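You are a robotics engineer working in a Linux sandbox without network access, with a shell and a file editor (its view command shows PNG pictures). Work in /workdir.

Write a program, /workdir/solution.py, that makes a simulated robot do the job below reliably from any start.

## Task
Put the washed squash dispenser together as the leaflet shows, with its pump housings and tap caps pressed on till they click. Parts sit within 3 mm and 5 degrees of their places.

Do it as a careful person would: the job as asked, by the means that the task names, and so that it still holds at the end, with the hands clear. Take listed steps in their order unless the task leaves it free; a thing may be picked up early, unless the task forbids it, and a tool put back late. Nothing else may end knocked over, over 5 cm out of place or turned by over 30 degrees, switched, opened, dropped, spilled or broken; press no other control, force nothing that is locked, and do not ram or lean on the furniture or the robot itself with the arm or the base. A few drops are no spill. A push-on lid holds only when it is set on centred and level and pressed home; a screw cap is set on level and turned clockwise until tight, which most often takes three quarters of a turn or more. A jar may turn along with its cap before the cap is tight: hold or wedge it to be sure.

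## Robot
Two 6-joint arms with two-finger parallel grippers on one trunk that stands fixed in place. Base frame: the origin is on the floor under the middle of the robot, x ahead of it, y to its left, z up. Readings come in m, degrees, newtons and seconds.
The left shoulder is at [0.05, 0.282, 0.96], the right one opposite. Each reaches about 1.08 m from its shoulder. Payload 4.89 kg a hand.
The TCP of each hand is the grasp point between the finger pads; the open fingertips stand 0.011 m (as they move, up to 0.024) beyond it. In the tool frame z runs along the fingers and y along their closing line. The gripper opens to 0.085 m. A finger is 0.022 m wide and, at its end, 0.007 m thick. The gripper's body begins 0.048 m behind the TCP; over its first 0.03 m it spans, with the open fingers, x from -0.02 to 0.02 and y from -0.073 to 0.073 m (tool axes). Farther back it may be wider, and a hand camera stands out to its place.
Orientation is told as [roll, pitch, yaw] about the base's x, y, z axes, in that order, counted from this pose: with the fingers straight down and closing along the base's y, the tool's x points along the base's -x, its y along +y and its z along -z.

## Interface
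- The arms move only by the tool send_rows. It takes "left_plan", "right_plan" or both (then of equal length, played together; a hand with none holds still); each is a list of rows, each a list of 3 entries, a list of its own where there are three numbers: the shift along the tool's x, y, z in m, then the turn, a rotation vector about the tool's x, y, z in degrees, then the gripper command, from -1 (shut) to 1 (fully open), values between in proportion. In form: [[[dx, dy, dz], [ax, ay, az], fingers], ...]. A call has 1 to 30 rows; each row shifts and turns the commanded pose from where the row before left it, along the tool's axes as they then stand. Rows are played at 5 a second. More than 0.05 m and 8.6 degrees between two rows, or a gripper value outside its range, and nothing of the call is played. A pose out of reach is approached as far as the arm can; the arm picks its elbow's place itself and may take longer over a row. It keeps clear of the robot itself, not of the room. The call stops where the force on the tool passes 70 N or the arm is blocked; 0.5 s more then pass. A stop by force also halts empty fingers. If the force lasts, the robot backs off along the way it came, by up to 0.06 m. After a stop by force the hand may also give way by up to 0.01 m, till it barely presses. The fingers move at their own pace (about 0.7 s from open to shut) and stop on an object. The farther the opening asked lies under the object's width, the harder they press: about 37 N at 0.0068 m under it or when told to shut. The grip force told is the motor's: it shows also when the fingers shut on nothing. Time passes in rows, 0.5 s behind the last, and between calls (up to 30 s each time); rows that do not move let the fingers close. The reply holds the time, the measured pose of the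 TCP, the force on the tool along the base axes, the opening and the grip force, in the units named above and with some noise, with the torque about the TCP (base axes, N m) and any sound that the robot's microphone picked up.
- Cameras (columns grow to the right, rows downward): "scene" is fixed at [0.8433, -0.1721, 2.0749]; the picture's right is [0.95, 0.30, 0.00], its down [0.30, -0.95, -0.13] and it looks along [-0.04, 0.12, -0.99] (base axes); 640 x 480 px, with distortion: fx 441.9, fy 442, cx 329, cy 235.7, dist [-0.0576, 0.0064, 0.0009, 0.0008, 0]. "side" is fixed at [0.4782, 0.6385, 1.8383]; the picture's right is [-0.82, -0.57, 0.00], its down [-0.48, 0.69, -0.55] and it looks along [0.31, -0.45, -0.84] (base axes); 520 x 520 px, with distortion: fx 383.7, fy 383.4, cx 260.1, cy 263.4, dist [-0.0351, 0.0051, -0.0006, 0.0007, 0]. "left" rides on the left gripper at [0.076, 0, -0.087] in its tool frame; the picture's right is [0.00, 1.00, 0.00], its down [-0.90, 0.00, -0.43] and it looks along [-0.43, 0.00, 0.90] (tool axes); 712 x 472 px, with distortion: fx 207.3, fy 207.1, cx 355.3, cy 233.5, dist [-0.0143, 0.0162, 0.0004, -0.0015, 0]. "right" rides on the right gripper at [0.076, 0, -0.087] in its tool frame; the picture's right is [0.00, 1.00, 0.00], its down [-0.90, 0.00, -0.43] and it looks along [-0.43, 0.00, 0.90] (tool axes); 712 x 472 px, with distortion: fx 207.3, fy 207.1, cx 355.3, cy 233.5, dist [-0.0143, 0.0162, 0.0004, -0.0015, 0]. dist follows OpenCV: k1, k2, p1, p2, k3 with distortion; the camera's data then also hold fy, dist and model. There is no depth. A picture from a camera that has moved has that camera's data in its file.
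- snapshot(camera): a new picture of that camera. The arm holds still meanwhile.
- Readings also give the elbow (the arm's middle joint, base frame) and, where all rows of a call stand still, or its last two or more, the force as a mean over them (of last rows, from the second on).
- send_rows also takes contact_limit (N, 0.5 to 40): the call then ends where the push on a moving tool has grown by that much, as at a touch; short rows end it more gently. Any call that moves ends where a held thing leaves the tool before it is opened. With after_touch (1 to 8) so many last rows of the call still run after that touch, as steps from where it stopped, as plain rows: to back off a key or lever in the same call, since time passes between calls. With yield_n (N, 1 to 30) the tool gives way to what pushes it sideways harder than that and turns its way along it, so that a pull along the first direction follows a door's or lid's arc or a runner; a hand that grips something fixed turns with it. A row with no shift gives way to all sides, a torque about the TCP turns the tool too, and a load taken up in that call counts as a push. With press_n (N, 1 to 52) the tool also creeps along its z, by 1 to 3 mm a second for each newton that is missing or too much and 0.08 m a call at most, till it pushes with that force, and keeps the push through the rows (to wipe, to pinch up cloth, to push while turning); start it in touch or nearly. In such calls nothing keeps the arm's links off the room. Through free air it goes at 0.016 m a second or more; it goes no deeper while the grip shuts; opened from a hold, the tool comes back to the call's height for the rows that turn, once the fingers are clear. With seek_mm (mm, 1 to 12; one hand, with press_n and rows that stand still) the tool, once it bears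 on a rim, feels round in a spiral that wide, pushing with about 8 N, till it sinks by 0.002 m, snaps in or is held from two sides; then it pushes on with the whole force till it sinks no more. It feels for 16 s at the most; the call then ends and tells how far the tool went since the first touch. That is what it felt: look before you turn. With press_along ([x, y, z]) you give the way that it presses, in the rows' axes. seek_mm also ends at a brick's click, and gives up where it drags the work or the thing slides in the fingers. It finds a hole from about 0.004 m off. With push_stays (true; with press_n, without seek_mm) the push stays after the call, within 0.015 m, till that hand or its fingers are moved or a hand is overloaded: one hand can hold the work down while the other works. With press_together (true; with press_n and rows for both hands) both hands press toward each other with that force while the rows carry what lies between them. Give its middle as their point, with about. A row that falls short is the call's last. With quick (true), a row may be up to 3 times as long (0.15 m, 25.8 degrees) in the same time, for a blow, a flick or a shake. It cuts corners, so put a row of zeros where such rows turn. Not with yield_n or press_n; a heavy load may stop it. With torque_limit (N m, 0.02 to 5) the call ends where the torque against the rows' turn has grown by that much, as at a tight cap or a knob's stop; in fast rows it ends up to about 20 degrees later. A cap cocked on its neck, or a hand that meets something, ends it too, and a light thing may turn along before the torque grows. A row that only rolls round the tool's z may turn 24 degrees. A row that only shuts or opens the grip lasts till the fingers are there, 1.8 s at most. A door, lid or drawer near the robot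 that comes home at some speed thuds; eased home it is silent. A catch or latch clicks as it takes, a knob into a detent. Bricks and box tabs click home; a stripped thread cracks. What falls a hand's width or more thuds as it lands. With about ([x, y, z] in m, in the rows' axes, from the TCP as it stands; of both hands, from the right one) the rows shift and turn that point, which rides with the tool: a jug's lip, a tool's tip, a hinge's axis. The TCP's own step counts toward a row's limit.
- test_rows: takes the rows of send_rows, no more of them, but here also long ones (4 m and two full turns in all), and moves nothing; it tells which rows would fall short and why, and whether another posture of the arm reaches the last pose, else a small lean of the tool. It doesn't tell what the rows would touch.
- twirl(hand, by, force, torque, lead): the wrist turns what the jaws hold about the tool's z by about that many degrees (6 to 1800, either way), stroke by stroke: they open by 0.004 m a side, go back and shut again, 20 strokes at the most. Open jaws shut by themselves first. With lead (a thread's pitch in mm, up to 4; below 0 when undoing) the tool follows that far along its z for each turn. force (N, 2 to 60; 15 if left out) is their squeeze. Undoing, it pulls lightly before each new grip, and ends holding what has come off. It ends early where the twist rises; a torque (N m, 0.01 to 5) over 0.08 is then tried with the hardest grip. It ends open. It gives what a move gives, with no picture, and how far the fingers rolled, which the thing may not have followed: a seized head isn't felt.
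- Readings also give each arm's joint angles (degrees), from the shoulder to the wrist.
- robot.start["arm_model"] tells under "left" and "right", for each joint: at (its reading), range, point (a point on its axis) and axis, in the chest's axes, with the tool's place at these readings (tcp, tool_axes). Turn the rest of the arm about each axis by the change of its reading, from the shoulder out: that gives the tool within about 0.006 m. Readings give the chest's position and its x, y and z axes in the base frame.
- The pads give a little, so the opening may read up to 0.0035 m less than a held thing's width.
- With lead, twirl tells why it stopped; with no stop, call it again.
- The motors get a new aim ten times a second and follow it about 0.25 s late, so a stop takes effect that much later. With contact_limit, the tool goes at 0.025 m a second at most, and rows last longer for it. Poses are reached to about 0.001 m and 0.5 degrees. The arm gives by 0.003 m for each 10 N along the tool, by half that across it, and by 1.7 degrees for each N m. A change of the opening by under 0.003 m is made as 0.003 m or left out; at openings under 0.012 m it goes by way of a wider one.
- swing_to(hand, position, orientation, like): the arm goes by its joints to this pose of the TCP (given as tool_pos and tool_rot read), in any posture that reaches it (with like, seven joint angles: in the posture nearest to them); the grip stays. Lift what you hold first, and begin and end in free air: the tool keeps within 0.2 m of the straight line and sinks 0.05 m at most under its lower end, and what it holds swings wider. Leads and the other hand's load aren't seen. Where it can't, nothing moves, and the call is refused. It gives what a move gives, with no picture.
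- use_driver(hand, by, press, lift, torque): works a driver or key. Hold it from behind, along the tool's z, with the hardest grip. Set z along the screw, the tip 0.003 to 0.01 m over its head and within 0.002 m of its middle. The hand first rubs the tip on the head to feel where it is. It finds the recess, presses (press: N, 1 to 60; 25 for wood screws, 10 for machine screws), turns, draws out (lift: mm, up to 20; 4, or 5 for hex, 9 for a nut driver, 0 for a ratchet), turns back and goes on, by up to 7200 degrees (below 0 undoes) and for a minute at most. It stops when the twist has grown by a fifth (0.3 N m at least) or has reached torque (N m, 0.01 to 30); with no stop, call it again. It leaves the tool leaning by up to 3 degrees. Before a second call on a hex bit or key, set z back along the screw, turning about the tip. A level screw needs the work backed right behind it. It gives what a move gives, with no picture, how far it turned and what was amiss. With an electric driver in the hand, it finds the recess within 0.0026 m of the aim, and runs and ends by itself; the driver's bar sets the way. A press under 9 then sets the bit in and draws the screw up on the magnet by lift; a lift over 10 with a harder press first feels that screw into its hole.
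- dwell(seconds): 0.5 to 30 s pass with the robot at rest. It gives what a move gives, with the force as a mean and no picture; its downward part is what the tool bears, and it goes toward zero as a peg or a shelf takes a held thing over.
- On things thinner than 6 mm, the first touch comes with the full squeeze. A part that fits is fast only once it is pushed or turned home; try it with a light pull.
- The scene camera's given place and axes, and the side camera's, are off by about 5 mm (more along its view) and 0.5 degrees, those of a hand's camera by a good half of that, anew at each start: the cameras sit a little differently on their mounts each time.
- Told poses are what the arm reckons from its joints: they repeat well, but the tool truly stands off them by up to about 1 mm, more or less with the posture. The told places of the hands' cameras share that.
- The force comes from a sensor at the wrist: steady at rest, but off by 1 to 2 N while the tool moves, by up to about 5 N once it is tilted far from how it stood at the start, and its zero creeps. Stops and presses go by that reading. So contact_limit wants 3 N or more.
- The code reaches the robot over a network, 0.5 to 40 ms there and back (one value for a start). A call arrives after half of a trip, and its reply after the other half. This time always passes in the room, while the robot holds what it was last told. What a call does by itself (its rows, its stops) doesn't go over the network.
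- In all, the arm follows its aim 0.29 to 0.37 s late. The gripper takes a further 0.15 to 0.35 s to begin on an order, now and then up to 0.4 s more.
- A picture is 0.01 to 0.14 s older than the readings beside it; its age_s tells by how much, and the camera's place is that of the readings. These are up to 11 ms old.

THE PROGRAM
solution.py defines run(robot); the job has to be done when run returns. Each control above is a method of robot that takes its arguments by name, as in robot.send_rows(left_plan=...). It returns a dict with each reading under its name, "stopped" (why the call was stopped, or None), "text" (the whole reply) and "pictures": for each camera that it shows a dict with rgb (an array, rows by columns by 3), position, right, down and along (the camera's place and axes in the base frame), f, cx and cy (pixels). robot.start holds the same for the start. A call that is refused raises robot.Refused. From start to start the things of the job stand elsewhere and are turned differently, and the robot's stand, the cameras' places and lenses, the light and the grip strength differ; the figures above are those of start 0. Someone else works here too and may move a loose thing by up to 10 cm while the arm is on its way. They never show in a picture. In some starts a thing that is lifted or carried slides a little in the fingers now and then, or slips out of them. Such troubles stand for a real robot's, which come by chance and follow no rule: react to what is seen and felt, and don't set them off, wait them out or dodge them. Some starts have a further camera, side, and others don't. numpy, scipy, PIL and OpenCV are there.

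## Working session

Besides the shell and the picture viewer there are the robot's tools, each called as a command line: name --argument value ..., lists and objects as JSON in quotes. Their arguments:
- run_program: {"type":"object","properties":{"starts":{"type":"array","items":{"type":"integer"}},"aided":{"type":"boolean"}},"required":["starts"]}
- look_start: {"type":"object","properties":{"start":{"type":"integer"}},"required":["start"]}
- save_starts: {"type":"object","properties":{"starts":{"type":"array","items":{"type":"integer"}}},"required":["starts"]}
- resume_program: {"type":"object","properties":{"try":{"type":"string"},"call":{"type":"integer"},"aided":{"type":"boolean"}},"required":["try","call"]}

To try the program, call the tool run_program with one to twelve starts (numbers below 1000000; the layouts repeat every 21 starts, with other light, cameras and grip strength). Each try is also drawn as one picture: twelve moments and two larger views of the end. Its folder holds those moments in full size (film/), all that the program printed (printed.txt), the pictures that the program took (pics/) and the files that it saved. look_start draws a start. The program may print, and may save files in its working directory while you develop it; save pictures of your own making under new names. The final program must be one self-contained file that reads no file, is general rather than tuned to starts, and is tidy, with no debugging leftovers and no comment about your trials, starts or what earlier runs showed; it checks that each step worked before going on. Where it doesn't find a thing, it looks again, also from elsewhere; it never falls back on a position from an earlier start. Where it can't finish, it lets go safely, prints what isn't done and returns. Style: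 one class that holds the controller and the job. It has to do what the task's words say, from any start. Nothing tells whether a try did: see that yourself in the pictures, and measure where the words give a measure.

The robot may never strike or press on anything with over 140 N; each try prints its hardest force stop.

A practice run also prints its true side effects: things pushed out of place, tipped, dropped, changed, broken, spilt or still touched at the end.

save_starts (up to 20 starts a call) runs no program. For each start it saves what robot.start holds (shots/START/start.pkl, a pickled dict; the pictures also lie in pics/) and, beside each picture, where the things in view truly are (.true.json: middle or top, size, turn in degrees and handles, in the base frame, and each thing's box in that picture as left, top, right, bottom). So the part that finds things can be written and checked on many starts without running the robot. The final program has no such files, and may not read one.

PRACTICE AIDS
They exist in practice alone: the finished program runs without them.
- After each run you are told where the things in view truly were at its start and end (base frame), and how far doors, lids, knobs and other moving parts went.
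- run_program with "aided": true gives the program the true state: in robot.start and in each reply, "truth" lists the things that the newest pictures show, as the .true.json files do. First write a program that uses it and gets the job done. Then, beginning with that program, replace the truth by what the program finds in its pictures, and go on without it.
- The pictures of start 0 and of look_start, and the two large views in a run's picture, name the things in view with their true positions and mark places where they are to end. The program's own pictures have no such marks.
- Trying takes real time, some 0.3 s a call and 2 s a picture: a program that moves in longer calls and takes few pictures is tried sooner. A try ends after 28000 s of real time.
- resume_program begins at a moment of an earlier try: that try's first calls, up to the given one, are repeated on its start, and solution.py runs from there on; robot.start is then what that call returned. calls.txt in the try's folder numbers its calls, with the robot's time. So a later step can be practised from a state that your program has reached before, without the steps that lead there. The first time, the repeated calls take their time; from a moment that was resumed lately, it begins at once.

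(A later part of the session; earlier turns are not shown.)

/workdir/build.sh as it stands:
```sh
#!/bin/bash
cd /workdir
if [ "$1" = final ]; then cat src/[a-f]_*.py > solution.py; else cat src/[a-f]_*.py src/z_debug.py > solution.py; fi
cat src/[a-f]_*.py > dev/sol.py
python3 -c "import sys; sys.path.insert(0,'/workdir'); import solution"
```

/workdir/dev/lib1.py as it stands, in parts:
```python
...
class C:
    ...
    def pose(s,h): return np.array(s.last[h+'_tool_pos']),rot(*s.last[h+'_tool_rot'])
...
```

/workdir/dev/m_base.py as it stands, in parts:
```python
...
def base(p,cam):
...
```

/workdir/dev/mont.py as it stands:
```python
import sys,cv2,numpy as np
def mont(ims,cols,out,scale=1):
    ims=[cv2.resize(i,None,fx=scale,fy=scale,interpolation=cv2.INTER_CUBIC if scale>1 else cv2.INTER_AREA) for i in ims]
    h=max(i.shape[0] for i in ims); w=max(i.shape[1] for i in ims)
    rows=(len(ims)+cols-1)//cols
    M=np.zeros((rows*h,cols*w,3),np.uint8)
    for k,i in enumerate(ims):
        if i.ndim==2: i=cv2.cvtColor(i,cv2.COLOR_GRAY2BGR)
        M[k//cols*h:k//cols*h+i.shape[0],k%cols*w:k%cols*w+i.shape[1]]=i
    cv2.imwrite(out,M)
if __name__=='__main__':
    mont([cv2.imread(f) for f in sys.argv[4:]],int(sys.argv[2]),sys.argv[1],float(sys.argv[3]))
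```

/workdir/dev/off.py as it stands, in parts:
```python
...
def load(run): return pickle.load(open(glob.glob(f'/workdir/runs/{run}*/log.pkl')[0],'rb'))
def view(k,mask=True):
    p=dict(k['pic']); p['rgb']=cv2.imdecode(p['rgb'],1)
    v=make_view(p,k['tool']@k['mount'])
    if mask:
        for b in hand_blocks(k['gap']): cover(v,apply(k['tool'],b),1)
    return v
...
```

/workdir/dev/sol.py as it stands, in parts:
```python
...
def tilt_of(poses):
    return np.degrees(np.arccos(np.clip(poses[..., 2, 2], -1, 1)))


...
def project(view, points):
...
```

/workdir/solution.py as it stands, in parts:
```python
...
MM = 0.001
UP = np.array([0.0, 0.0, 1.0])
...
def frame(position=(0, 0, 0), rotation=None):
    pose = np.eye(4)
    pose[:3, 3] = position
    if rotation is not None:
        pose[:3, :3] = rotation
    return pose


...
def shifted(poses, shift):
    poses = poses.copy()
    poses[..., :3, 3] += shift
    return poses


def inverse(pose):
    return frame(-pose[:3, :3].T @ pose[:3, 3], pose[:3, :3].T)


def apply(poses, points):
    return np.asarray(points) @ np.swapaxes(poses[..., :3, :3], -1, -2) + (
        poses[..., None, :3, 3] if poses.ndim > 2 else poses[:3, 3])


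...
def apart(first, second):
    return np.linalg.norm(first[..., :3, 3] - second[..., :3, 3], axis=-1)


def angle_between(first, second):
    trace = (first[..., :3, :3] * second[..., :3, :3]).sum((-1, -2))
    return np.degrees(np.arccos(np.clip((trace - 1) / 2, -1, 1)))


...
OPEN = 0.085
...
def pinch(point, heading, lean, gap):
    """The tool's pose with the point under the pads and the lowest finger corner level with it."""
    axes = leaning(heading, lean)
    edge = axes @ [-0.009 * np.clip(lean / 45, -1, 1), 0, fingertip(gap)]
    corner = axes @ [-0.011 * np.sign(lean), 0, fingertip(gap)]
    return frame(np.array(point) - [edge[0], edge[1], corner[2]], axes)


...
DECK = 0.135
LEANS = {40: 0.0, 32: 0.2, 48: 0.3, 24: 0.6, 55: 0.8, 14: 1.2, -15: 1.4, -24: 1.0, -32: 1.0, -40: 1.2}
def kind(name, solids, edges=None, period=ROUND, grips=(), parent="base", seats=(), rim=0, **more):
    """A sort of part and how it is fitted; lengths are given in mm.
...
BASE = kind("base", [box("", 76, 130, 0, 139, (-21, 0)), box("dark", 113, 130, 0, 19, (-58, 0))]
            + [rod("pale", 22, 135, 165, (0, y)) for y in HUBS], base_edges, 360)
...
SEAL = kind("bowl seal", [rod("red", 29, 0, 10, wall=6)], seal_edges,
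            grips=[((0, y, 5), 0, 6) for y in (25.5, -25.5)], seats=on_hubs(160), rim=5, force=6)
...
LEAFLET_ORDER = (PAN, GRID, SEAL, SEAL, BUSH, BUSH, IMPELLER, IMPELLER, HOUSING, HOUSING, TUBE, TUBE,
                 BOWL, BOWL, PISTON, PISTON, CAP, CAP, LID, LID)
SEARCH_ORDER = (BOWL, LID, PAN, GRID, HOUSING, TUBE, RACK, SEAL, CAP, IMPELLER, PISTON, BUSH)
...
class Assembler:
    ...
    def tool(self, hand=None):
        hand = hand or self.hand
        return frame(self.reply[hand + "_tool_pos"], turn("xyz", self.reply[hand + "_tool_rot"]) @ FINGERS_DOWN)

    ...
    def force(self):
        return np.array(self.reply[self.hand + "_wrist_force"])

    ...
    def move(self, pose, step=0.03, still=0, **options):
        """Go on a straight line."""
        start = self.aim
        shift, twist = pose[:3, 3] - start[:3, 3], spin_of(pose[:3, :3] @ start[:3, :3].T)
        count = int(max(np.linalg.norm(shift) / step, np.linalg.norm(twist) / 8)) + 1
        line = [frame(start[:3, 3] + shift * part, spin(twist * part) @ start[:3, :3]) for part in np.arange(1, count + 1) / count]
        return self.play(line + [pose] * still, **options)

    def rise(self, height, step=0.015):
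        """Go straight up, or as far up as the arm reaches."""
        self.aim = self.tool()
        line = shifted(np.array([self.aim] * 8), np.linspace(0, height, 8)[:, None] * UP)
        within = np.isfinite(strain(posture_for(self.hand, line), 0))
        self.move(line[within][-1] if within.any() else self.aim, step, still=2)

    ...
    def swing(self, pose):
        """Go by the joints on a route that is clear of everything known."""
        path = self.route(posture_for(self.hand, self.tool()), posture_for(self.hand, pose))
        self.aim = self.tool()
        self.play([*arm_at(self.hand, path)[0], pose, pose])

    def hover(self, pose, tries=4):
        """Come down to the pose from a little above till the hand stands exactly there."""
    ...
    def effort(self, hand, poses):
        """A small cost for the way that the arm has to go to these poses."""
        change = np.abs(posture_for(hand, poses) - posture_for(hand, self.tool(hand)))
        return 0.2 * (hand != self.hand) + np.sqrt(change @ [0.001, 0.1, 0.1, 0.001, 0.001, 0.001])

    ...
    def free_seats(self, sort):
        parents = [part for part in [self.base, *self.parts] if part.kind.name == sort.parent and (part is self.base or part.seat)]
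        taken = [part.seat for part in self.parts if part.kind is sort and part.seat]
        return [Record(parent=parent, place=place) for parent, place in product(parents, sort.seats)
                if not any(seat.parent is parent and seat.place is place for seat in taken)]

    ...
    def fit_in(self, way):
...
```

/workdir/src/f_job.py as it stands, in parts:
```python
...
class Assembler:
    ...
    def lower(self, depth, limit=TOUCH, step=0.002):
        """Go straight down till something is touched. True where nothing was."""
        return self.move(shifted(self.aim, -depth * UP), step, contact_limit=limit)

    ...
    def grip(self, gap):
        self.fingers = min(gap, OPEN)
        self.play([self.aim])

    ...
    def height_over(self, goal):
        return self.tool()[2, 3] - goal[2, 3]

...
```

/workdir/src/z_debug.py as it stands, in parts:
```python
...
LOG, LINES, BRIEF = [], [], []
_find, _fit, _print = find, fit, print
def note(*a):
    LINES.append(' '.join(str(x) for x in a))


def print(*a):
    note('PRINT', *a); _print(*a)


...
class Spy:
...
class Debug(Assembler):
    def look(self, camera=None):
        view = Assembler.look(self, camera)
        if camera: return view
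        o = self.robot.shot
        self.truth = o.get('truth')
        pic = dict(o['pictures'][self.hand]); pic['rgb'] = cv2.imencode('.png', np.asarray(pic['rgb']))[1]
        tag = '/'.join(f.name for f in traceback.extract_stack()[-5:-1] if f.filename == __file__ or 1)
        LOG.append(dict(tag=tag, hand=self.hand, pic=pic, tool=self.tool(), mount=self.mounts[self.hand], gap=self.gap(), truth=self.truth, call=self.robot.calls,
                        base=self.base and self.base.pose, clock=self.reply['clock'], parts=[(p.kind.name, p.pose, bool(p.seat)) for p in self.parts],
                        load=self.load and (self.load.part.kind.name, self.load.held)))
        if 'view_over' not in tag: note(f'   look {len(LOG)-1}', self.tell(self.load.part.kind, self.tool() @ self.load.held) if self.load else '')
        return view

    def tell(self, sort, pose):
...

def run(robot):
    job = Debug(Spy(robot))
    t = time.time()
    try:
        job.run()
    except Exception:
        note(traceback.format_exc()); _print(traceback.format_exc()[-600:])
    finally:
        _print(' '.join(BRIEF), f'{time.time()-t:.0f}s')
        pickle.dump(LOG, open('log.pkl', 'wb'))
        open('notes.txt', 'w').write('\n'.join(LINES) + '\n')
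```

View /workdir/runs/018_start2/film.png

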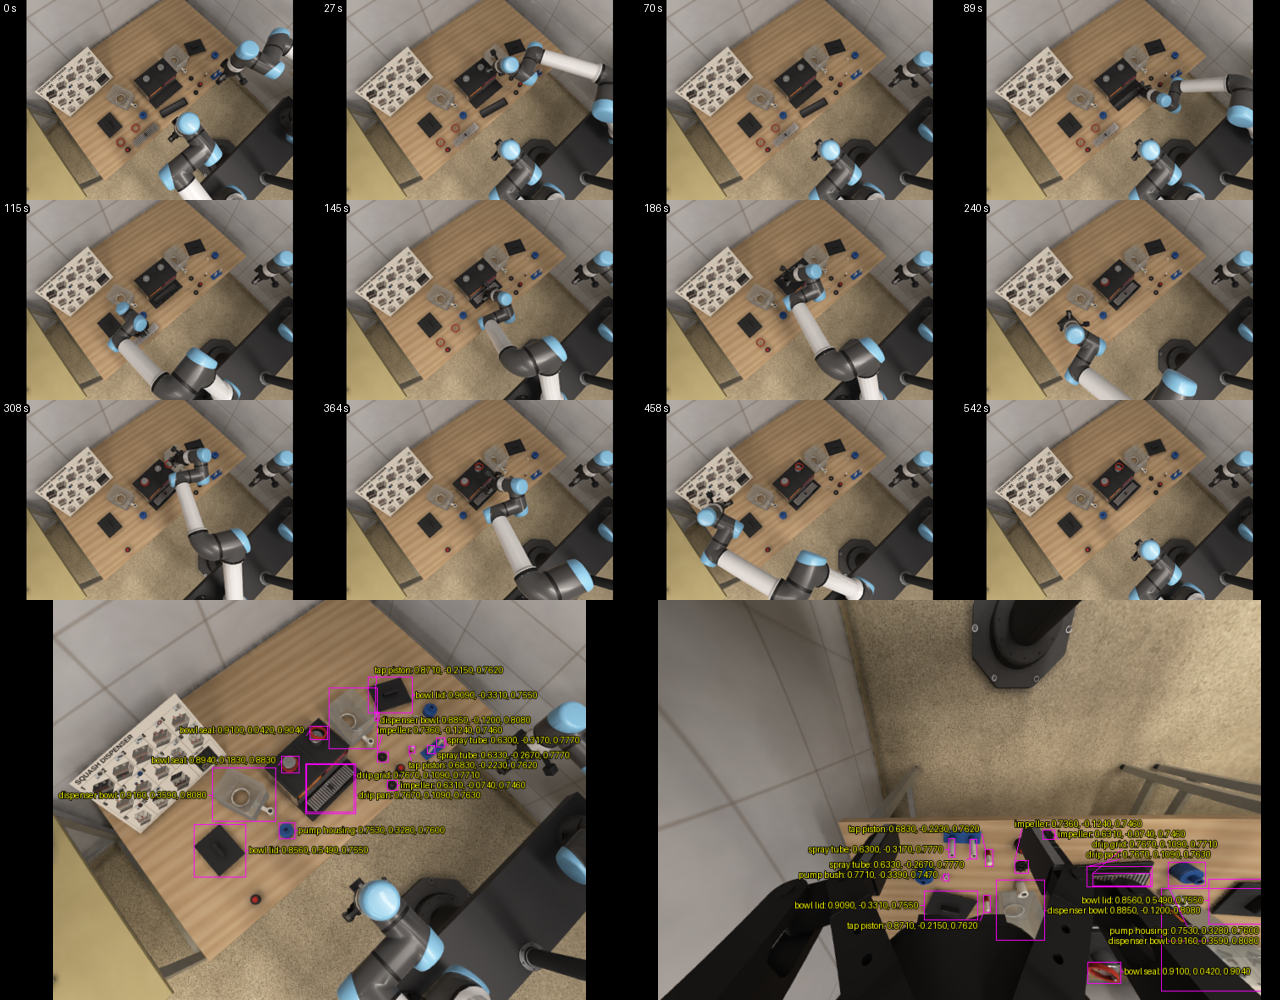

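```bash
cd /workdir && grep -n -i "seal\|gap=4\|gap=5" runs/010_start0/printed.txt | cut -c1-150 | tail -22; echo; grep -n -i "seal\|gap=4\|gap=5" runs/011_start0/printed.txt | cut -c1-150 | tail -14
cat > dev/resume.py <<'E'
"""resume.py RUN LOOK [codefile]: builds solution.py that starts with the state logged at that look; prints the call to resume at."""
import sys,pickle,base64,subprocess,glob,os
run,i=sys.argv[1],int(sys.argv[2])
d=[p for p in glob.glob(f'/workdir/runs/{run}*') if os.path.basename(p)==run] or glob.glob(f'/workdir/runs/{run}*')
log=pickle.load(open(d[0]+'/log.pkl','rb')); k=log[i]
state=dict(mounts={**k.get('mounts',{}),**{e['hand']:e['mount'] for e in log}},hand=k['hand'],base=k['base'],parts=k['parts'],load=k['load'],call=k['call']-1)
subprocess.run('/workdir/build.sh',check=True)
code=open(sys.argv[3]).read() if len(sys.argv)>3 else ''
open('/workdir/solution.py','a').write(f"\nimport base64\nSTATE = pickle.loads(base64.b64decode({base64.b64encode(pickle.dumps(state))!r}))\n"+code)
print(os.path.basename(d[0]),'call',k['call']-1,k['tag'],k['load'] and k['load'][0])
E
python3 - <<'E'
p='/workdir/src/z_debug.py'; s=open(p).read()
s=s[:s.index('def run(robot):')]+'''STATE = None


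def restored(robot):
    job = Debug.__new__(Debug)
    job.robot, job.reply = Spy(robot), robot.start
    job.robot.calls = STATE['call']
    job.mounts, job.hand, job.clicked, job.surveys = STATE['mounts'], STATE['hand'], False, 1
    job.aim, job.fingers = job.tool(), min(job.gap(), OPEN)
    kinds = {sort.name: sort for sort in SEARCH_ORDER}
    job.base, job.load = Record(kind=BASE, pose=STATE['base'], seat=None), None
    job.parts = [Record(kind=kinds[name], pose=pose, seat=None) for name, pose, seated in STATE['parts']]
    for sort in dict.fromkeys(id(s) for s in LEAFLET_ORDER):
        for part, (_, _, seated) in zip(job.parts, STATE['parts']):
            if seated and id(part.kind) == sort:
                part.seat = min(job.free_seats(part.kind), key=lambda seat: apart(seat.parent.pose @ seat.place, part.pose))
    if STATE['load']:
        name, held = STATE['load']
        sort = kinds[name]
        part = [p for p in job.parts if p.kind is sort and not p.seat][0]
        tools = [(apart(t @ g.tool, inverse(held)) + angle_between(t @ g.tool, inverse(held)) / 1000, i) for i, g in enumerate(sort.grasps) for t in sort.turns]
        job.load, job.fingers = Record(part=part, grasp=sort.grasps[min(tools)[1]], held=held), 0
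    return job


def way_for_load(job):
    part = job.load.part
    here = job.tool() @ job.load.held
    seat = min(job.free_seats(part.kind), key=lambda seat: apart(seat.parent.pose @ seat.place, here))
    end = min(seat.parent.pose @ seat.place @ part.kind.turns, key=lambda pose: angle_between(pose, here))
    return Record(part=part, seat=seat, end=end, grasp=job.load.grasp, hand=job.hand)


def experiment(job):
    if job.load:
        job.fit_in(way_for_load(job))
    job.assemble()


def run(robot):
    job = restored(robot) if STATE else Debug(Spy(robot))
    t = time.time()
    try:
        experiment(job) if STATE else job.run()
    except Exception:
        note(traceback.format_exc()); _print(traceback.format_exc()[-600:])
    finally:
        _print(' '.join(BRIEF), f'{time.time()-t:.0f}s')
        pickle.dump(LOG, open('log.pkl', 'wb'))
        open('notes.txt', 'w').write('\\n'.join(LINES) + '\\n')
'''
s=s.replace("tool=self.tool(), mount=self.mounts[self.hand],","tool=self.tool(), mounts=self.mounts, mount=self.mounts[self.hand],")
open(p,'w').write(s)
E
cat > dev/x1.py <<'E'
def experiment(job):
    way = way_for_load(job)
    job.push_seal_down = lambda seal: None
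    job.check = lambda part: None
    job.fit_in(way)
    seal = way.part
    job.look(); note('after release', job.tell(SEAL, seal.pose))
    seal.pose = job.base.pose @ frame([*seal.seat.place[:2, 3], DECK])
    gap, top = 0.052, apply(seal.pose, 0.01 * UP)
    choices = list(product(range(0, 360, 10), LEANS))
    poses = np.array([pinch(top, heading, lean, gap) for heading, lean in choices])
    costs = job.costs(job.hand, poses, gap, 0.05, seal) + job.effort(job.hand, poses)
    goal = poses[(costs + [LEANS[lean] for _, lean in choices]).argmin()]
    job.fingers = gap
    job.swing(shifted(goal, 0.045 * UP))
    job.hover(shifted(goal, 0.029 * UP))
    free = job.force()
    for i in range(30):
        push = job.force() - free
        if push[2] > 30: break
        job.move(shifted(job.aim, np.clip(push * [0.22, 0.22, 0], -2, 2) * MM - 0.002 * UP), still=2)
        if i % 3 == 2: job.look()
        note((job.tool() - goal)[:3, 3] / MM, job.force() - free, round(job.gap() / MM, 1), job.reply[job.hand + '_grip_force'], job.tell(SEAL, seal.pose) if i % 3 == 2 else '')
    job.rise(0.06); job.look(); note(job.tell(SEAL, seal.pose))
E
python3 dev/resume.py 018_start3 20 dev/x1.py
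```

```text
50:   truth bowl seal [0.95, 0.063, 0.906] 125.0 0 [0.901, 0.911]
52:   truth bowl seal [0.95, 0.063, 0.905] 125.0 1 [0.899, 0.911]
53:[lower] t=139.6 p=[945.6  68.9 929.8] F=[-3.6  1.9 -1.3] gap=46.8 g=0.0
55:   truth bowl seal [0.95, 0.063, 0.901] 125.0 6 [0.892, 0.91]
56:[lower] t=143.2 p=[945.3  68.9 924. ] F=[-3.1  2.9 -1.7] gap=46.8 g=0.1
58:   truth bowl seal [0.95, 0.063, 0.895] 125.0 6 [0.887, 0.904]
59:[lower] t=147.5 p=[945.8  68.1 908.8] F=[-3.1  2.2  5.3] gap=47.1 g=1.2
61:   truth bowl seal [0.95, 0.063, 0.881] 125.0 3 [0.874, 0.889]
62:[lower] t=150.1 p=[946.2  68.  907.8] F=[-3.3  2.5  6.6] gap=47.1 g=1.4
64:   truth bowl seal [0.95, 0.063, 0.88] 125.0 1 [0.875, 0.886]
65:[lower] t=152.4 p=[946.2  68.  907.7] F=[-3.6  2.6  7.5] gap=47.1 g=1.2
67:   truth bowl seal [0.95, 0.063, 0.88] 125.0 1 [0.875, 0.886]
68:[grip] t=154.6 p=[946.3  67.9 907.8] F=[-3.1  2.1  3.1] gap=47.1 g=1.2
69:   truth bowl seal [0.95, 0.063, 0.88] 125.0 0 [0.875, 0.885]
018_start3 call 77 run/install/fit_in/line_up bowl seal
```

resume_program --try "018_start3" --call 77 --aided true

```text
start 3: the program ran to its end; ended at 224 s after 46 calls; force stops 0; side effects: none; picture: runs/019_start3/film.png
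truly, at the start (base frame, m): drip pan middle [0.641, -0.023, 0.751], turned -96.0 degrees; drip grid middle [0.639, 0.297, 0.755], turned -97.0 degrees; bowl seal middle [0.771, 0.531, 0.745], turned -137.0 degrees; pump bush middle [0.62, -0.257, 0.747], turned -80.0 degrees; impeller middle [0.827, -0.274, 0.746], turned -177.0 degrees; spray tube middle [0.641, -0.366, 0.777], turned -96.0 degrees; dispenser bowl middle [0.913, 0.235, 0.808], turned -81.0 degrees; tap piston middle [0.7, -0.456, 0.762], turned 67.0 degrees; bowl lid middle [0.983, 0.422, 0.755], turned 24.0 degrees; bowl seal middle [0.787, 0.382, 0.745], turned -61.0 degrees; pump bush middle [0.69, -0.25, 0.747], turned 37.0 degrees; impeller middle [0.752, -0.286, 0.746], turned -154.0 degrees; spray tube middle [0.636, -0.415, 0.777], turned -96.0 degrees; dispenser bowl middle [0.957, -0.25, 0.808], turned 9.0 degrees; tap piston middle [0.831, -0.321, 0.762], turned -157.0 degrees; bowl lid middle [0.82, -0.496, 0.755], turned 178.0 degrees
truly, at the end (base frame, m): drip pan middle [0.768, 0.001, 0.763], turned -90.0 degrees; drip grid middle [0.767, 0.0, 0.771], turned 90.0 degrees; bowl seal middle [0.771, 0.531, 0.745], turned -137.0 degrees; pump bush middle [0.62, -0.257, 0.747], turned -80.0 degrees; impeller middle [0.827, -0.274, 0.746], turned -177.0 degrees; spray tube middle [0.641, -0.366, 0.777], turned -96.0 degrees; dispenser bowl middle [0.913, 0.235, 0.808], turned -81.0 degrees; tap piston middle [0.7, -0.456, 0.762], turned 67.0 degrees; bowl lid middle [0.983, 0.422, 0.755], turned 24.0 degrees; bowl seal middle [0.9, 0.063, 0.895], turned -84.0 degrees; pump bush middle [0.69, -0.25, 0.747], turned 37.0 degrees; impeller middle [0.752, -0.286, 0.746], turned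 -154.0 degrees; spray tube middle [0.636, -0.415, 0.777], turned -96.0 degrees; dispenser bowl middle [0.957, -0.25, 0.808], turned 9.0 degrees; tap piston middle [0.831, -0.321, 0.762], turned -157.0 degrees; bowl lid middle [0.82, -0.496, 0.755], turned 178.0 degrees
^^^^^
  File "solution.py", line 766, in rise
    self.move(line[within][-1] if within.any() else self.aim, step, still=2)
    ~~~~~~~~~^^^^^^^^^^^^^^^^^^^^^^^^^^^^^^^^^^^^^^^^^^^^^^^^^^^^^^^^^^^^^^^
  File "solution.py", line 759, in move
    return self.play(line + [pose] * still, **options)
           ~~~~~~~~~^^^^^^^^^^^^^^^^^^^^^^^^^^^^^^^^^^
  File "solution.py", line 749, in play
    raise RuntimeError(f"the arm was stopped: {self.reply['stopped']}")
RuntimeError: the arm was stopped: stopped in row 5 (left hand): the held thing left the tool; the commanded pose is now the measured one

seal 62s
```

```bash
cd /workdir && grep -v "^   look" runs/019_start3/notes.txt | cut -c1-140 | head -32; cd dev; python3 - <<'E'
from off import *
log=load('019')
ims=[]
for k in log[1:]:
    v=view(k); c=project(v,apply(k['base'],[0,.063,.155])).astype(int)
    ims.append(cv2.resize((255*(v.rgb[c[1]-70:c[1]+70,c[0]-80:c[0]+80,::-1]/255.)**0.7).astype(np.uint8),None,fx=2.4,fy=2.4,interpolation=cv2.INTER_CUBIC))
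mont(ims,4,'/tmp/m.png')
E
```

```text
   fit measure_load 0.82/49 d [0.1 0. 0.1] [0. 0.2 0. ]
   fit measure_load 0.90/54 d [ 0.1 -0. 0.1] [-0. 0.1 -0. ]
   fit line_up 0.98/298 d [ 0.9 0.4 -0.2] [-0. 0. 0.]
   lower #88 touch [-0.1  0.2  0.2] F [ 0.8 -0.3  0.9]
after release truth-est [-1. -1. -4.] tilt 4 yaw 0
[ 0.3  0.5 26.7] [0.3 0.  0.3] 52.1 0.0 
[ 0.3  0.4 25.2] [0.7 0.1 1. ] 52.1 0.3 
[ 0.3  0.3 23.7] [1.2 0.  2.8] 52.1 0.3 truth-est [-1. -1. 22.] tilt 3 yaw 0
[ 0.2  0.4 23. ] [0.7 0.5 4.4] 52.1 0.7 
[ 0.3  0.1 21.7] [0.8 0.1 6.2] 52.4 1.0 
[ 0.4 -0.  21.6] [-1.3 -0.5  8. ] 52.4 0.8 truth-est [-1. -1. 21.] tilt 1 yaw 0
[ 0.4 -0.1 20.8] [ 0.4  0.4 10.3] 52.8 0.9 
[ 0.2  0.2 20.3] [ 0.9  0.4 12.9] 53.2 3.1 
[ 0.2  0.2 19.5] [-1.3 -0.2 15.3] 53.6 3.4 truth-est [-1. -1. 20.] tilt 2 yaw 0
[ 0.1  0.2 18.5] [-1.4 -0.3 16.3] 53.6 4.1 
[-0.4 -0.2 16.5] [-1.   0.6 16.7] 53.6 4.5 
[-0.4 -0.  16.4] [ 0.4 -1.8 19.2] 53.6 4.7 truth-est [-1. -1. 14.] tilt 7 yaw 0
[-0.4 -0.1 16.1] [-1.7  0.2 22.3] 54.0 5.0 
[-0.5 -0.1 15.8] [ 0.1  1.4 24.8] 54.0 5.7 
[-0.3  0.6 11.3] [-0.6  1.8 21. ] 54.3 8.1 truth-est [-1. -1. 11.] tilt 8 yaw 0
[-0.4  0.8 10.9] [ 1.1  0.5 22.6] 54.3 8.7 
[-0.5  0.6 10.5] [-1.4  2.4 25.8] 54.7 8.3 
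[-0.6  0.8 10.1] [ 0.1  0.9 27.3] 54.7 8.8 truth-est [-1. -1. 10.] tilt 8 yaw 0
[-0.4  1.1  9.8] [ 0.7  0.7 30.5] 54.7 8.8 
   TEXT #123 ['stopped in row 5 (left hand): the held thing left the tool; the commanded pose is now the measured one']
Traceback (most recent call last):
  File "solution.py", line 1378, in run
    experiment(job) if STATE else job.run()
    ~~~~~~~~~~^^^^^
  File "solution.py", line 1411, in experiment
    job.rise(0.06); job.look(); note(job.tell(SEAL, seal.pose))
    ~~~~~~~~^^^^^^
```

View /tmp/m.png

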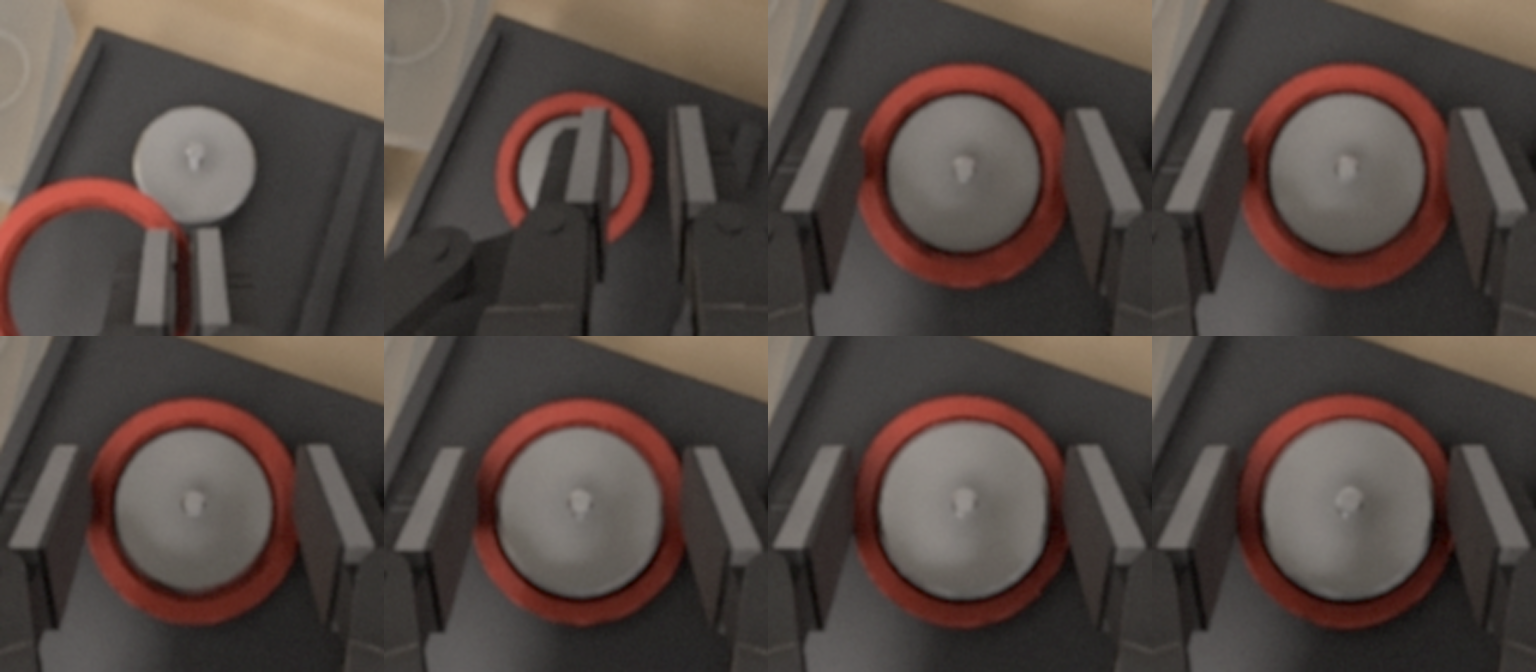

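```bash
cd /workdir && for r in 008 009 010; do grep -i -A8 "fetch seal" runs/${r}_start0/printed.txt | cut -c1-150 | head -14; echo; done; sed -n 38,68p runs/010_start0/printed.txt | cut -c1-130 | grep -v "^\[" | head -0; cd dev; python3 - <<'E'
from off import *
ims=[]
for r in ('018_start3','018_start5','018_start14'):
  log=load(r)
  for i,k in enumerate(log[:19]):
    v=view(k)
    for y in (.063,-.063):
        p=apply(k['base'],[0,y,.15]); d=v.pose[:3,3]-p; el=np.degrees(np.arctan2(d[2],np.hypot(*d[:2])))
        c=project(v,p).astype(int)
        if el<42 and np.linalg.norm(d)<0.3 and 40<c[0]<670 and 40<c[1]<430 and v.free[c[1],c[0]]:
            ims.append((np.linalg.norm(d),cv2.resize((255*(v.rgb[c[1]-40:c[1]+40,c[0]-40:c[0]+40,::-1]/255.)**0.7).astype(np.uint8),None,fx=4,fy=4,interpolation=cv2.INTER_CUBIC)))
ims.sort(key=lambda a:a[0]); print(len(ims))
mont([i for _,i in ims[:5]],5,'/tmp/m.png')
E
```

```text
==== fetch seal
table fit [784.65 337.37 738.82] rpy [  0.   0. -15.] 0.99 216 [0.12 0.11 0.36 0.01 0.01 0.01]
   truth bowl seal [0.74, 0.447, 0.745] 0.0 0 [0.74, 0.75]
   truth bowl seal [0.784, 0.336, 0.745] 158.0 0 [0.74, 0.75]
[lower] left t=96.3 p=[782.  363.6 768.9] aim-p=[-0.01  0.88 -0.29] rot=[-0.03 -0.1   0.1 ] F=[-3.3  3.6 -0.8] T=[-0.36, -0.46, -0.26] gap=22.3 g=0.1
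[grip] left t=97.8 p=[782.  363.6 768.9] aim-p=[-0.01  0.88 -0.29] rot=[-0.03 -0.1   0.1 ] F=[-3.4  4.  -0.7] T=[-0.42, -0.47, -0.29] gap=5.6 g=34.6
[lifted] left t=100.1 p=[781.4 363.2 828.7] aim-p=[ 0.59  1.28 -0.09] rot=[-0.03 -0.1   0.1 ] F=[-3.1  3.7 -2.2] T=[-0.41, -0.54, -0.28] gap=5.6 g=35.
in hand seal change [-2.97 -0.47 -0.28] rpy [0.08 0.13 0.  ] 1.0 55 [0.19 0.24 0.65 0.49 0.9  0.01]
   truth bowl seal [0.74, 0.447, 0.745] 0.0 0 [0.74, 0.75]
--
==== fetch seal
table fit [740.75 448.02 738.59] rpy [  0.   0. -10.] 0.98 232 [0.1  0.1  0.32 0.01 0.01 0.01]
   truth bowl seal [0.74, 0.447, 0.745] 0.0 0 [0.74, 0.75]
   truth bowl seal [0.95, 0.063, 0.904] 126.0 4 [0.897, 0.911]

==== fetch seal
table fit [784.7  337.2  738.79] rpy [  0.   0. -15.] 0.96 210 [0.12 0.11 0.36 0.01 0.01 0.01]
   truth bowl seal [0.74, 0.447, 0.745] 0.0 0 [0.74, 0.75]
[lower] left t=97.5 p=[783.6 363.8 768.8] aim-p=[-1.56  0.51  0.79] rot=[0.37 0.21 0.06] F=[-3.2  3.4 -1. ] T=[-0.34, -0.46, -0.22] gap=22.3 g=0.0
[grip] left t=99.0 p=[783.6 363.8 768.8] aim-p=[-1.56  0.51  0.79] rot=[0.45 0.19 0.12] F=[-3.3  3.6 -0.8] T=[-0.4, -0.45, -0.26] gap=5.6 g=35.2
[lifted] left t=101.3 p=[782.8 363.7 829. ] aim-p=[-0.76  0.61  0.59] rot=[0.37 0.21 0.06] F=[-3.2  3.7 -2.5] T=[-0.39, -0.56, -0.28] gap=5.6 g=35.1
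in hand seal change [-2.91  0.05 -0.42] rpy [0.09 0.2  0.  ] 1.0 53 [0.2  0.25 0.68 0.48 0.91 0.01]
   truth bowl seal [0.78, 0.337, 0.805] 152.0 0 [0.8, 0.81]
base fit [951.36   0.89 739.33] rpy [-0.    0.    0.04] 0.97 305 [0.1  0.16 0.18 0.01 0.01 0.08]


0Traceback (most recent call last):
  File "<stdin>", line 13, in <module>
  File "/workdir/dev/mont.py", line 4, in mont
    h=max(i.shape[0] for i in ims); w=max(i.shape[1] for i in ims)
ValueError: max() iterable argument is empty
```

View /tmp/m.png

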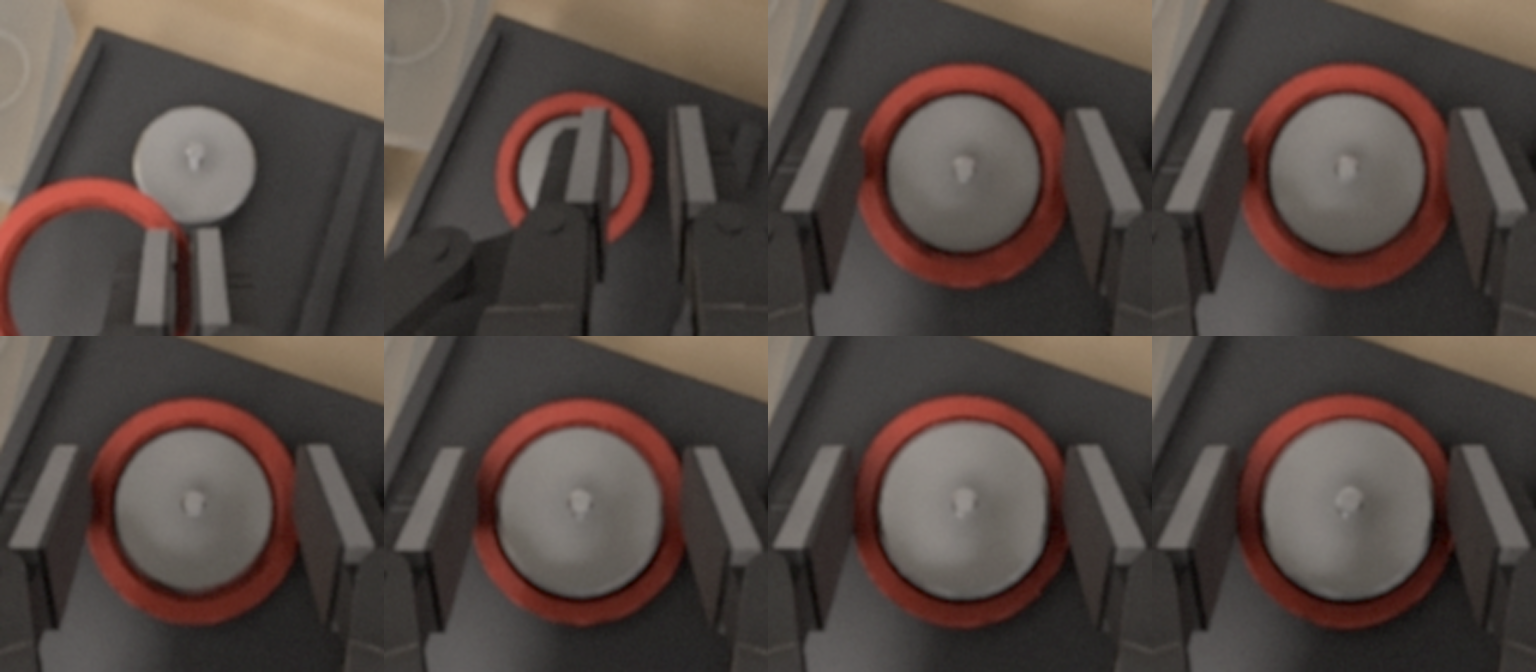

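```bash
cd /workdir/dev; python3 - <<'E'
from off import *
ims=[]
for r in ('018_start3','018_start5','018_start14','018_start4','017','018_start2'):
  log=load(r)
  for i,k in enumerate(log[:20]):
    v=view(k)
    for y in (.063,-.063):
        p=apply(k['base'],[0,y,.15]); d=v.pose[:3,3]-p; el=np.degrees(np.arctan2(d[2],np.hypot(*d[:2])))
        c=project(v,p).astype(int)
        if el<50 and 35<c[0]<675 and 35<c[1]<435 and v.free[c[1],c[0]]:
            ims.append((np.linalg.norm(d)/np.cos(np.radians(el))**2,cv2.resize((255*(v.rgb[c[1]-35:c[1]+35,c[0]-35:c[0]+35,::-1]/255.)**0.7).astype(np.uint8),None,fx=4,fy=4,interpolation=cv2.INTER_CUBIC)))
ims.sort(key=lambda a:a[0]); print(len(ims))
mont([i for _,i in ims[:5]],5,'/tmp/m.png')
E
grep -n -i "grip\]\|seal" /workdir/runs/007_start0/printed.txt /workdir/runs/006_start0/printed.txt | cut -c1-200 | tail -12
```

```text
24
/workdir/runs/006_start0/printed.txt:14:[grip] right t=8.6 p=[ 599.8 -119.5 1049.7] aim-p=[ 0.2 -0.5  0.3] rot=[0. 0. 0.] F=[ 0.1 -0.7  0.1] T=[0.11, 0.01, 0.01] gap=29.5 g=0.1
/workdir/runs/006_start0/printed.txt:16:[grip] right t=9.9 p=[ 599.8 -119.5 1049.7] aim-p=[ 0.2 -0.5  0.3] rot=[0. 0. 0.] F=[ 0.  -0.5  0. ] T=[0.08, -0.01, 0.0] gap=0.0 g=29.3
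/workdir/runs/006_start0/printed.txt:19:[grip] right t=15.3 p=[ 599.9 -159.5 1050. ] aim-p=[ 0.1 -0.5  0. ] rot=[-0.2  0.   0.1] F=[0.3 0.3 0. ] T=[-0.04, 0.05, 0.03] gap=85.3 g=0.1
/workdir/runs/006_start0/printed.txt:21:[grip] right t=16.8 p=[ 599.9 -159.5 1050. ] aim-p=[ 0.1 -0.5  0. ] rot=[-0.2  0.   0.1] F=[0.3 0.  0.2] T=[0.01, 0.05, 0.01] gap=30.1 g=0.0
/workdir/runs/006_start0/printed.txt:23:[grip] right t=18.1 p=[ 599.9 -159.5 1050. ] aim-p=[ 0.1 -0.5  0. ] rot=[-0.2  0.   0.1] F=[0.2 0.  0. ] T=[0.02, 0.04, 0.01] gap=0.0 g=28.7
/workdir/runs/006_start0/printed.txt:27:[grip] right t=25.1 p=[ 600.  -120.2 1049.8] aim-p=[0.  0.2 0.2] rot=[ 0.  -0.1 -0.1] F=[ 0.2 -0.2  0.3] T=[0.04, 0.02, 0.01] gap=85.3 g=0.1
/workdir/runs/006_start0/printed.txt:29:[grip] right t=26.6 p=[ 600.  -120.2 1049.8] aim-p=[0.  0.2 0.2] rot=[ 0.  -0.1 -0.1] F=[ 0.3 -0.2  0.1] T=[0.04, 0.04, 0.02] gap=30.1 g=0.1
/workdir/runs/006_start0/printed.txt:31:[grip] right t=28.0 p=[ 600.  -120.2 1049.8] aim-p=[0.  0.2 0.2] rot=[ 0.  -0.1 -0.1] F=[ 0.1 -0.4  0.3] T=[0.06, 0.0, 0.01] gap=0.0 g=29.8
/workdir/runs/006_start0/printed.txt:34:[grip] right t=33.4 p=[ 600.1 -159.7 1049.9] aim-p=[-0.1 -0.3  0.1] rot=[-0.2 -0.  -0.1] F=[-0.1  0.  -0.3] T=[0.01, 0.0, -0.01] gap=85.3 g=0.1
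/workdir/runs/006_start0/printed.txt:36:[grip] right t=35.1 p=[ 600.1 -159.8 1049.9] aim-p=[-0.1 -0.2  0.1] rot=[-0.2 -0.  -0.1] F=[-0.1  0.1 -0.3] T=[-0.01, -0.01, -0.01] gap=30.1 g=0.0
/workdir/runs/006_start0/printed.txt:38:[grip] right t=36.4 p=[ 600.1 -159.7 1049.9] aim-p=[-0.1 -0.3  0.1] rot=[-0.2 -0.  -0.1] F=[-0.3  0.1 -0.4] T=[0.0, -0.02, -0.01] gap=0.0 g=28.2
/workdir/runs/006_start0/printed.txt:41:[grip] right t=41.7 p=[ 600.  -119.6 1049.9] aim-p=[ 0.  -0.4  0.1] rot=[ 0.  -0.1 -0.2] F=[ 0.1 -0.6  0.3] T=[0.08, 0.0, 0.03] gap=85.3 g=0.0
```

View /tmp/m.png

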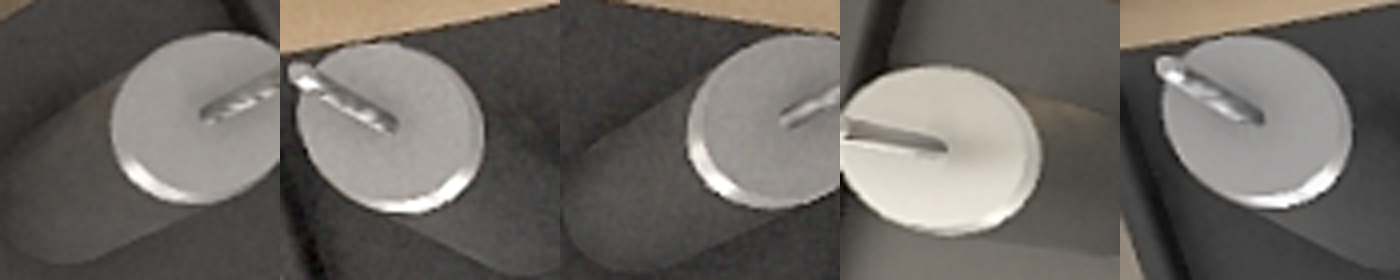

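```bash
cd /workdir && python3 - <<'E'
s=open('dev/x1.py').read()
s=s.replace("gap, top = 0.052","gap, top = 0.046")
s=s.replace("    job.fingers = gap\n","    note('lean', 180 - tilt_of(goal), 'feasible', {lean: int(np.isfinite(costs[[l == lean for _, l in choices]]).sum()) for lean in LEANS})\n    job.fingers = gap\n")
s=s.replace("if i % 3 == 2: job.look()","if i % 2: job.look()").replace("if i % 3 == 2 else ''","if i % 2 else ''")
s=s.replace("    job.rise(0.06);","    job.move(job.tool(), still=1); job.grip(0.06); job.rise(0.06);")
open('dev/x1.py','w').write(s)
E
python3 dev/resume.py 018_start3 20 dev/x1.py
```

```text
018_start3 call 77 run/install/fit_in/line_up bowl seal
```

resume_program --try "018_start3" --call 77 --aided true

```text
start 3: the program ran to its end; ended at 218 s after 43 calls; force stops 0; side effects: none; picture: runs/020_start3/film.png
truly, at the start (base frame, m): drip pan middle [0.641, -0.023, 0.751], turned -96.0 degrees; drip grid middle [0.639, 0.297, 0.755], turned -97.0 degrees; bowl seal middle [0.771, 0.531, 0.745], turned -137.0 degrees; pump bush middle [0.62, -0.257, 0.747], turned -80.0 degrees; impeller middle [0.827, -0.274, 0.746], turned -177.0 degrees; spray tube middle [0.641, -0.366, 0.777], turned -96.0 degrees; dispenser bowl middle [0.913, 0.235, 0.808], turned -81.0 degrees; tap piston middle [0.7, -0.456, 0.762], turned 67.0 degrees; bowl lid middle [0.983, 0.422, 0.755], turned 24.0 degrees; bowl seal middle [0.787, 0.382, 0.745], turned -61.0 degrees; pump bush middle [0.69, -0.25, 0.747], turned 37.0 degrees; impeller middle [0.752, -0.286, 0.746], turned -154.0 degrees; spray tube middle [0.636, -0.415, 0.777], turned -96.0 degrees; dispenser bowl middle [0.957, -0.25, 0.808], turned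 9.0 degrees; tap piston middle [0.831, -0.321, 0.762], turned -157.0 degrees; bowl lid middle [0.82, -0.496, 0.755], turned 178.0 degrees
truly, at the end (base frame, m): drip pan middle [0.768, 0.001, 0.763], turned -90.0 degrees; drip grid middle [0.767, 0.0, 0.771], turned 90.0 degrees; bowl seal middle [0.771, 0.531, 0.745], turned -137.0 degrees; pump bush middle [0.62, -0.257, 0.747], turned -80.0 degrees; impeller middle [0.827, -0.274, 0.746], turned -177.0 degrees; spray tube middle [0.641, -0.366, 0.777], turned -96.0 degrees; dispenser bowl middle [0.913, 0.235, 0.808], turned -81.0 degrees; tap piston middle [0.7, -0.456, 0.762], turned 67.0 degrees; bowl lid middle [0.983, 0.422, 0.755], turned 24.0 degrees; bowl seal middle [0.9, 0.063, 0.898], turned -83.0 degrees; pump bush middle [0.69, -0.25, 0.747], turned 37.0 degrees; impeller middle [0.752, -0.286, 0.746], turned -154.0 degrees; spray tube middle [0.636, -0.415, 0.777], turned -96.0 degrees; dispenser bowl middle [0.957, -0.25, 0.808], turned 9.0 degrees; tap piston middle [0.831, -0.321, 0.762], turned -157.0 degrees; bowl lid middle [0.82, -0.496, 0.755], turned 178.0 degrees
seal 54s
```

```bash
cd /workdir && grep -v "^   look\|fit" runs/020_start3/notes.txt | cut -c1-140 | head -36; cd dev; python3 - <<'E'
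from off import *
log=load('020')
ims=[]
for k in log[2:]:
    v=view(k); c=project(v,apply(k['base'],[0,.063,.155])).astype(int)
    ims.append(cv2.resize((255*(v.rgb[c[1]-60:c[1]+70,c[0]-70:c[0]+70,::-1]/255.)**0.7).astype(np.uint8),None,fx=2,fy=2,interpolation=cv2.INTER_CUBIC))
mont(ims[:10],5,'/tmp/m.png')
E
```

```text
   lower #85 touch [0.5 0.3 0.1] F [0.6 0.3 1.2]
after release truth-est [-1. -1. -1.] tilt 1 yaw 0
lean 39.99999999999997 feasible {40: 0, 32: 0, 48: 0, 24: 0, 55: 0, 14: 0, -15: 0, -24: 0, -32: 0, -40: 0}
[-0.4 -0.  27.2] [ 0.2 -0.3  0.1] 46.0 0.1 
[-0.2  0.1 25.5] [0.3 0.2 2.1] 46.0 0.3 truth-est [-1. -1. 24.] tilt 1 yaw 0
[-0.5 -0.  24.6] [0.7 0.  4.2] 46.0 0.4 
[-0.6 -0.  23.5] [-0.5  0.4  5.7] 46.0 0.2 truth-est [-1. -1. 21.] tilt 5 yaw 0
[-1.1  0.1 20.8] [-0.6  0.1  5.7] 46.0 0.8 
[-1.1  0.1 20.8] [-1.4  1.8  8.1] 46.4 1.4 truth-est [-1. -1. 17.] tilt 8 yaw 0
[-1.2  0.2 20.6] [-1.2 -0.8 11.3] 46.0 1.4 
[-1.6  0.1 19.8] [ 0.4 -0.2 13.4] 46.0 0.8 truth-est [-1. -1. 15.] tilt 9 yaw 0
[-1.7  0.1 19.6] [ 1.1 -0.1 15.7] 46.4 1.3 
[-1.6  0.2 19.4] [-1.1 -0.9 18.4] 46.4 2.4 truth-est [-1. -1. 15.] tilt 9 yaw 0
[-1.5 -0.  18.9] [-0.5  0.9 20.1] 46.7 2.8 
[-1.6  0.1 18.5] [ 1.1  0.1 23.1] 46.7 3.4 truth-est [-1. -1. 15.] tilt 8 yaw 0
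[-1.4  0.1 18.2] [-0.9 -0.6 26.2] 46.7 3.4 
[-1.4  0.1 17.8] [ 0.8  0.2 27.9] 46.7 3.9 truth-est [-1. -1. 14.] tilt 8 yaw 0
[-1.4 -0.1 17.2] [ 0.8  0.5 30.6] 47.1 4.1 
truth-est [-1. -1. 14.] tilt 7 yaw 0
```

View /tmp/m.png

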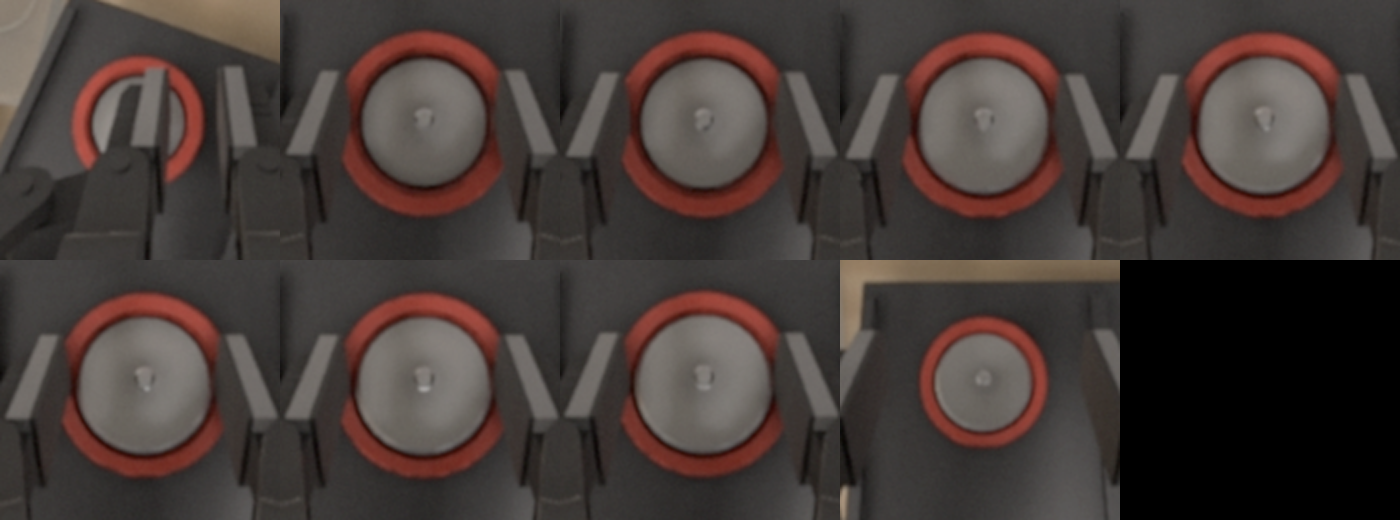

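```bash
cd /workdir && cat > dev/x1.py <<'E'
def experiment(job):
    way = way_for_load(job)
    job.push_seal_down = lambda seal: None
    job.check = lambda part: None
    job.fit_in(way)
    seal = way.part
    job.look(); note('after release', job.tell(SEAL, seal.pose))
    seal.pose = job.base.pose @ frame([*seal.seat.place[:2, 3], DECK])
    gap, top = 0.047, apply(seal.pose, 0.01 * UP)
    choices = list(product(range(0, 360, 10), LEANS))
    poses = np.array([pinch(top, heading, lean, gap) for heading, lean in choices])
    costs = job.costs(job.hand, poses, gap, 0.05, seal) + job.effort(job.hand, poses)
    goal = poses[(costs + [LEANS[lean] for _, lean in choices]).argmin()]
    note('lean', 180 - tilt_of(goal), 'feasible', {lean: int(np.isfinite(costs[[l == lean for _, l in choices]]).sum()) for lean in LEANS})
    ahead = goal[:3, 2] * [1, 1, 0]; ahead /= np.linalg.norm(ahead)
    job.fingers = gap
    job.swing(shifted(goal, 0.045 * UP))
    job.hover(shifted(goal, 0.031 * UP + 0.004 * ahead))
    for e in (4, 4, 10, -4, 10, -4, 10, -4, 10, -4, 3, 3):
        h = job.height_over(goal)
        job.hover(shifted(goal, (h + 0.002) * UP + e * MM * ahead), 1)
        job.lower(h + 0.008, 6)
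        job.look()
        note('e', e, round((job.tool() - goal)[:3, 3] @ ahead / MM, 1), 'h', round(job.height_over(goal) / MM, 1), round(job.gap() / MM, 1), job.tell(SEAL, seal.pose))
    job.move(job.tool(), still=1); job.grip(0.06); job.rise(0.06); job.look(); note(job.tell(SEAL, seal.pose))
E
python3 dev/resume.py 018_start3 20 dev/x1.py
```

```text
018_start3 call 77 run/install/fit_in/line_up bowl seal
```

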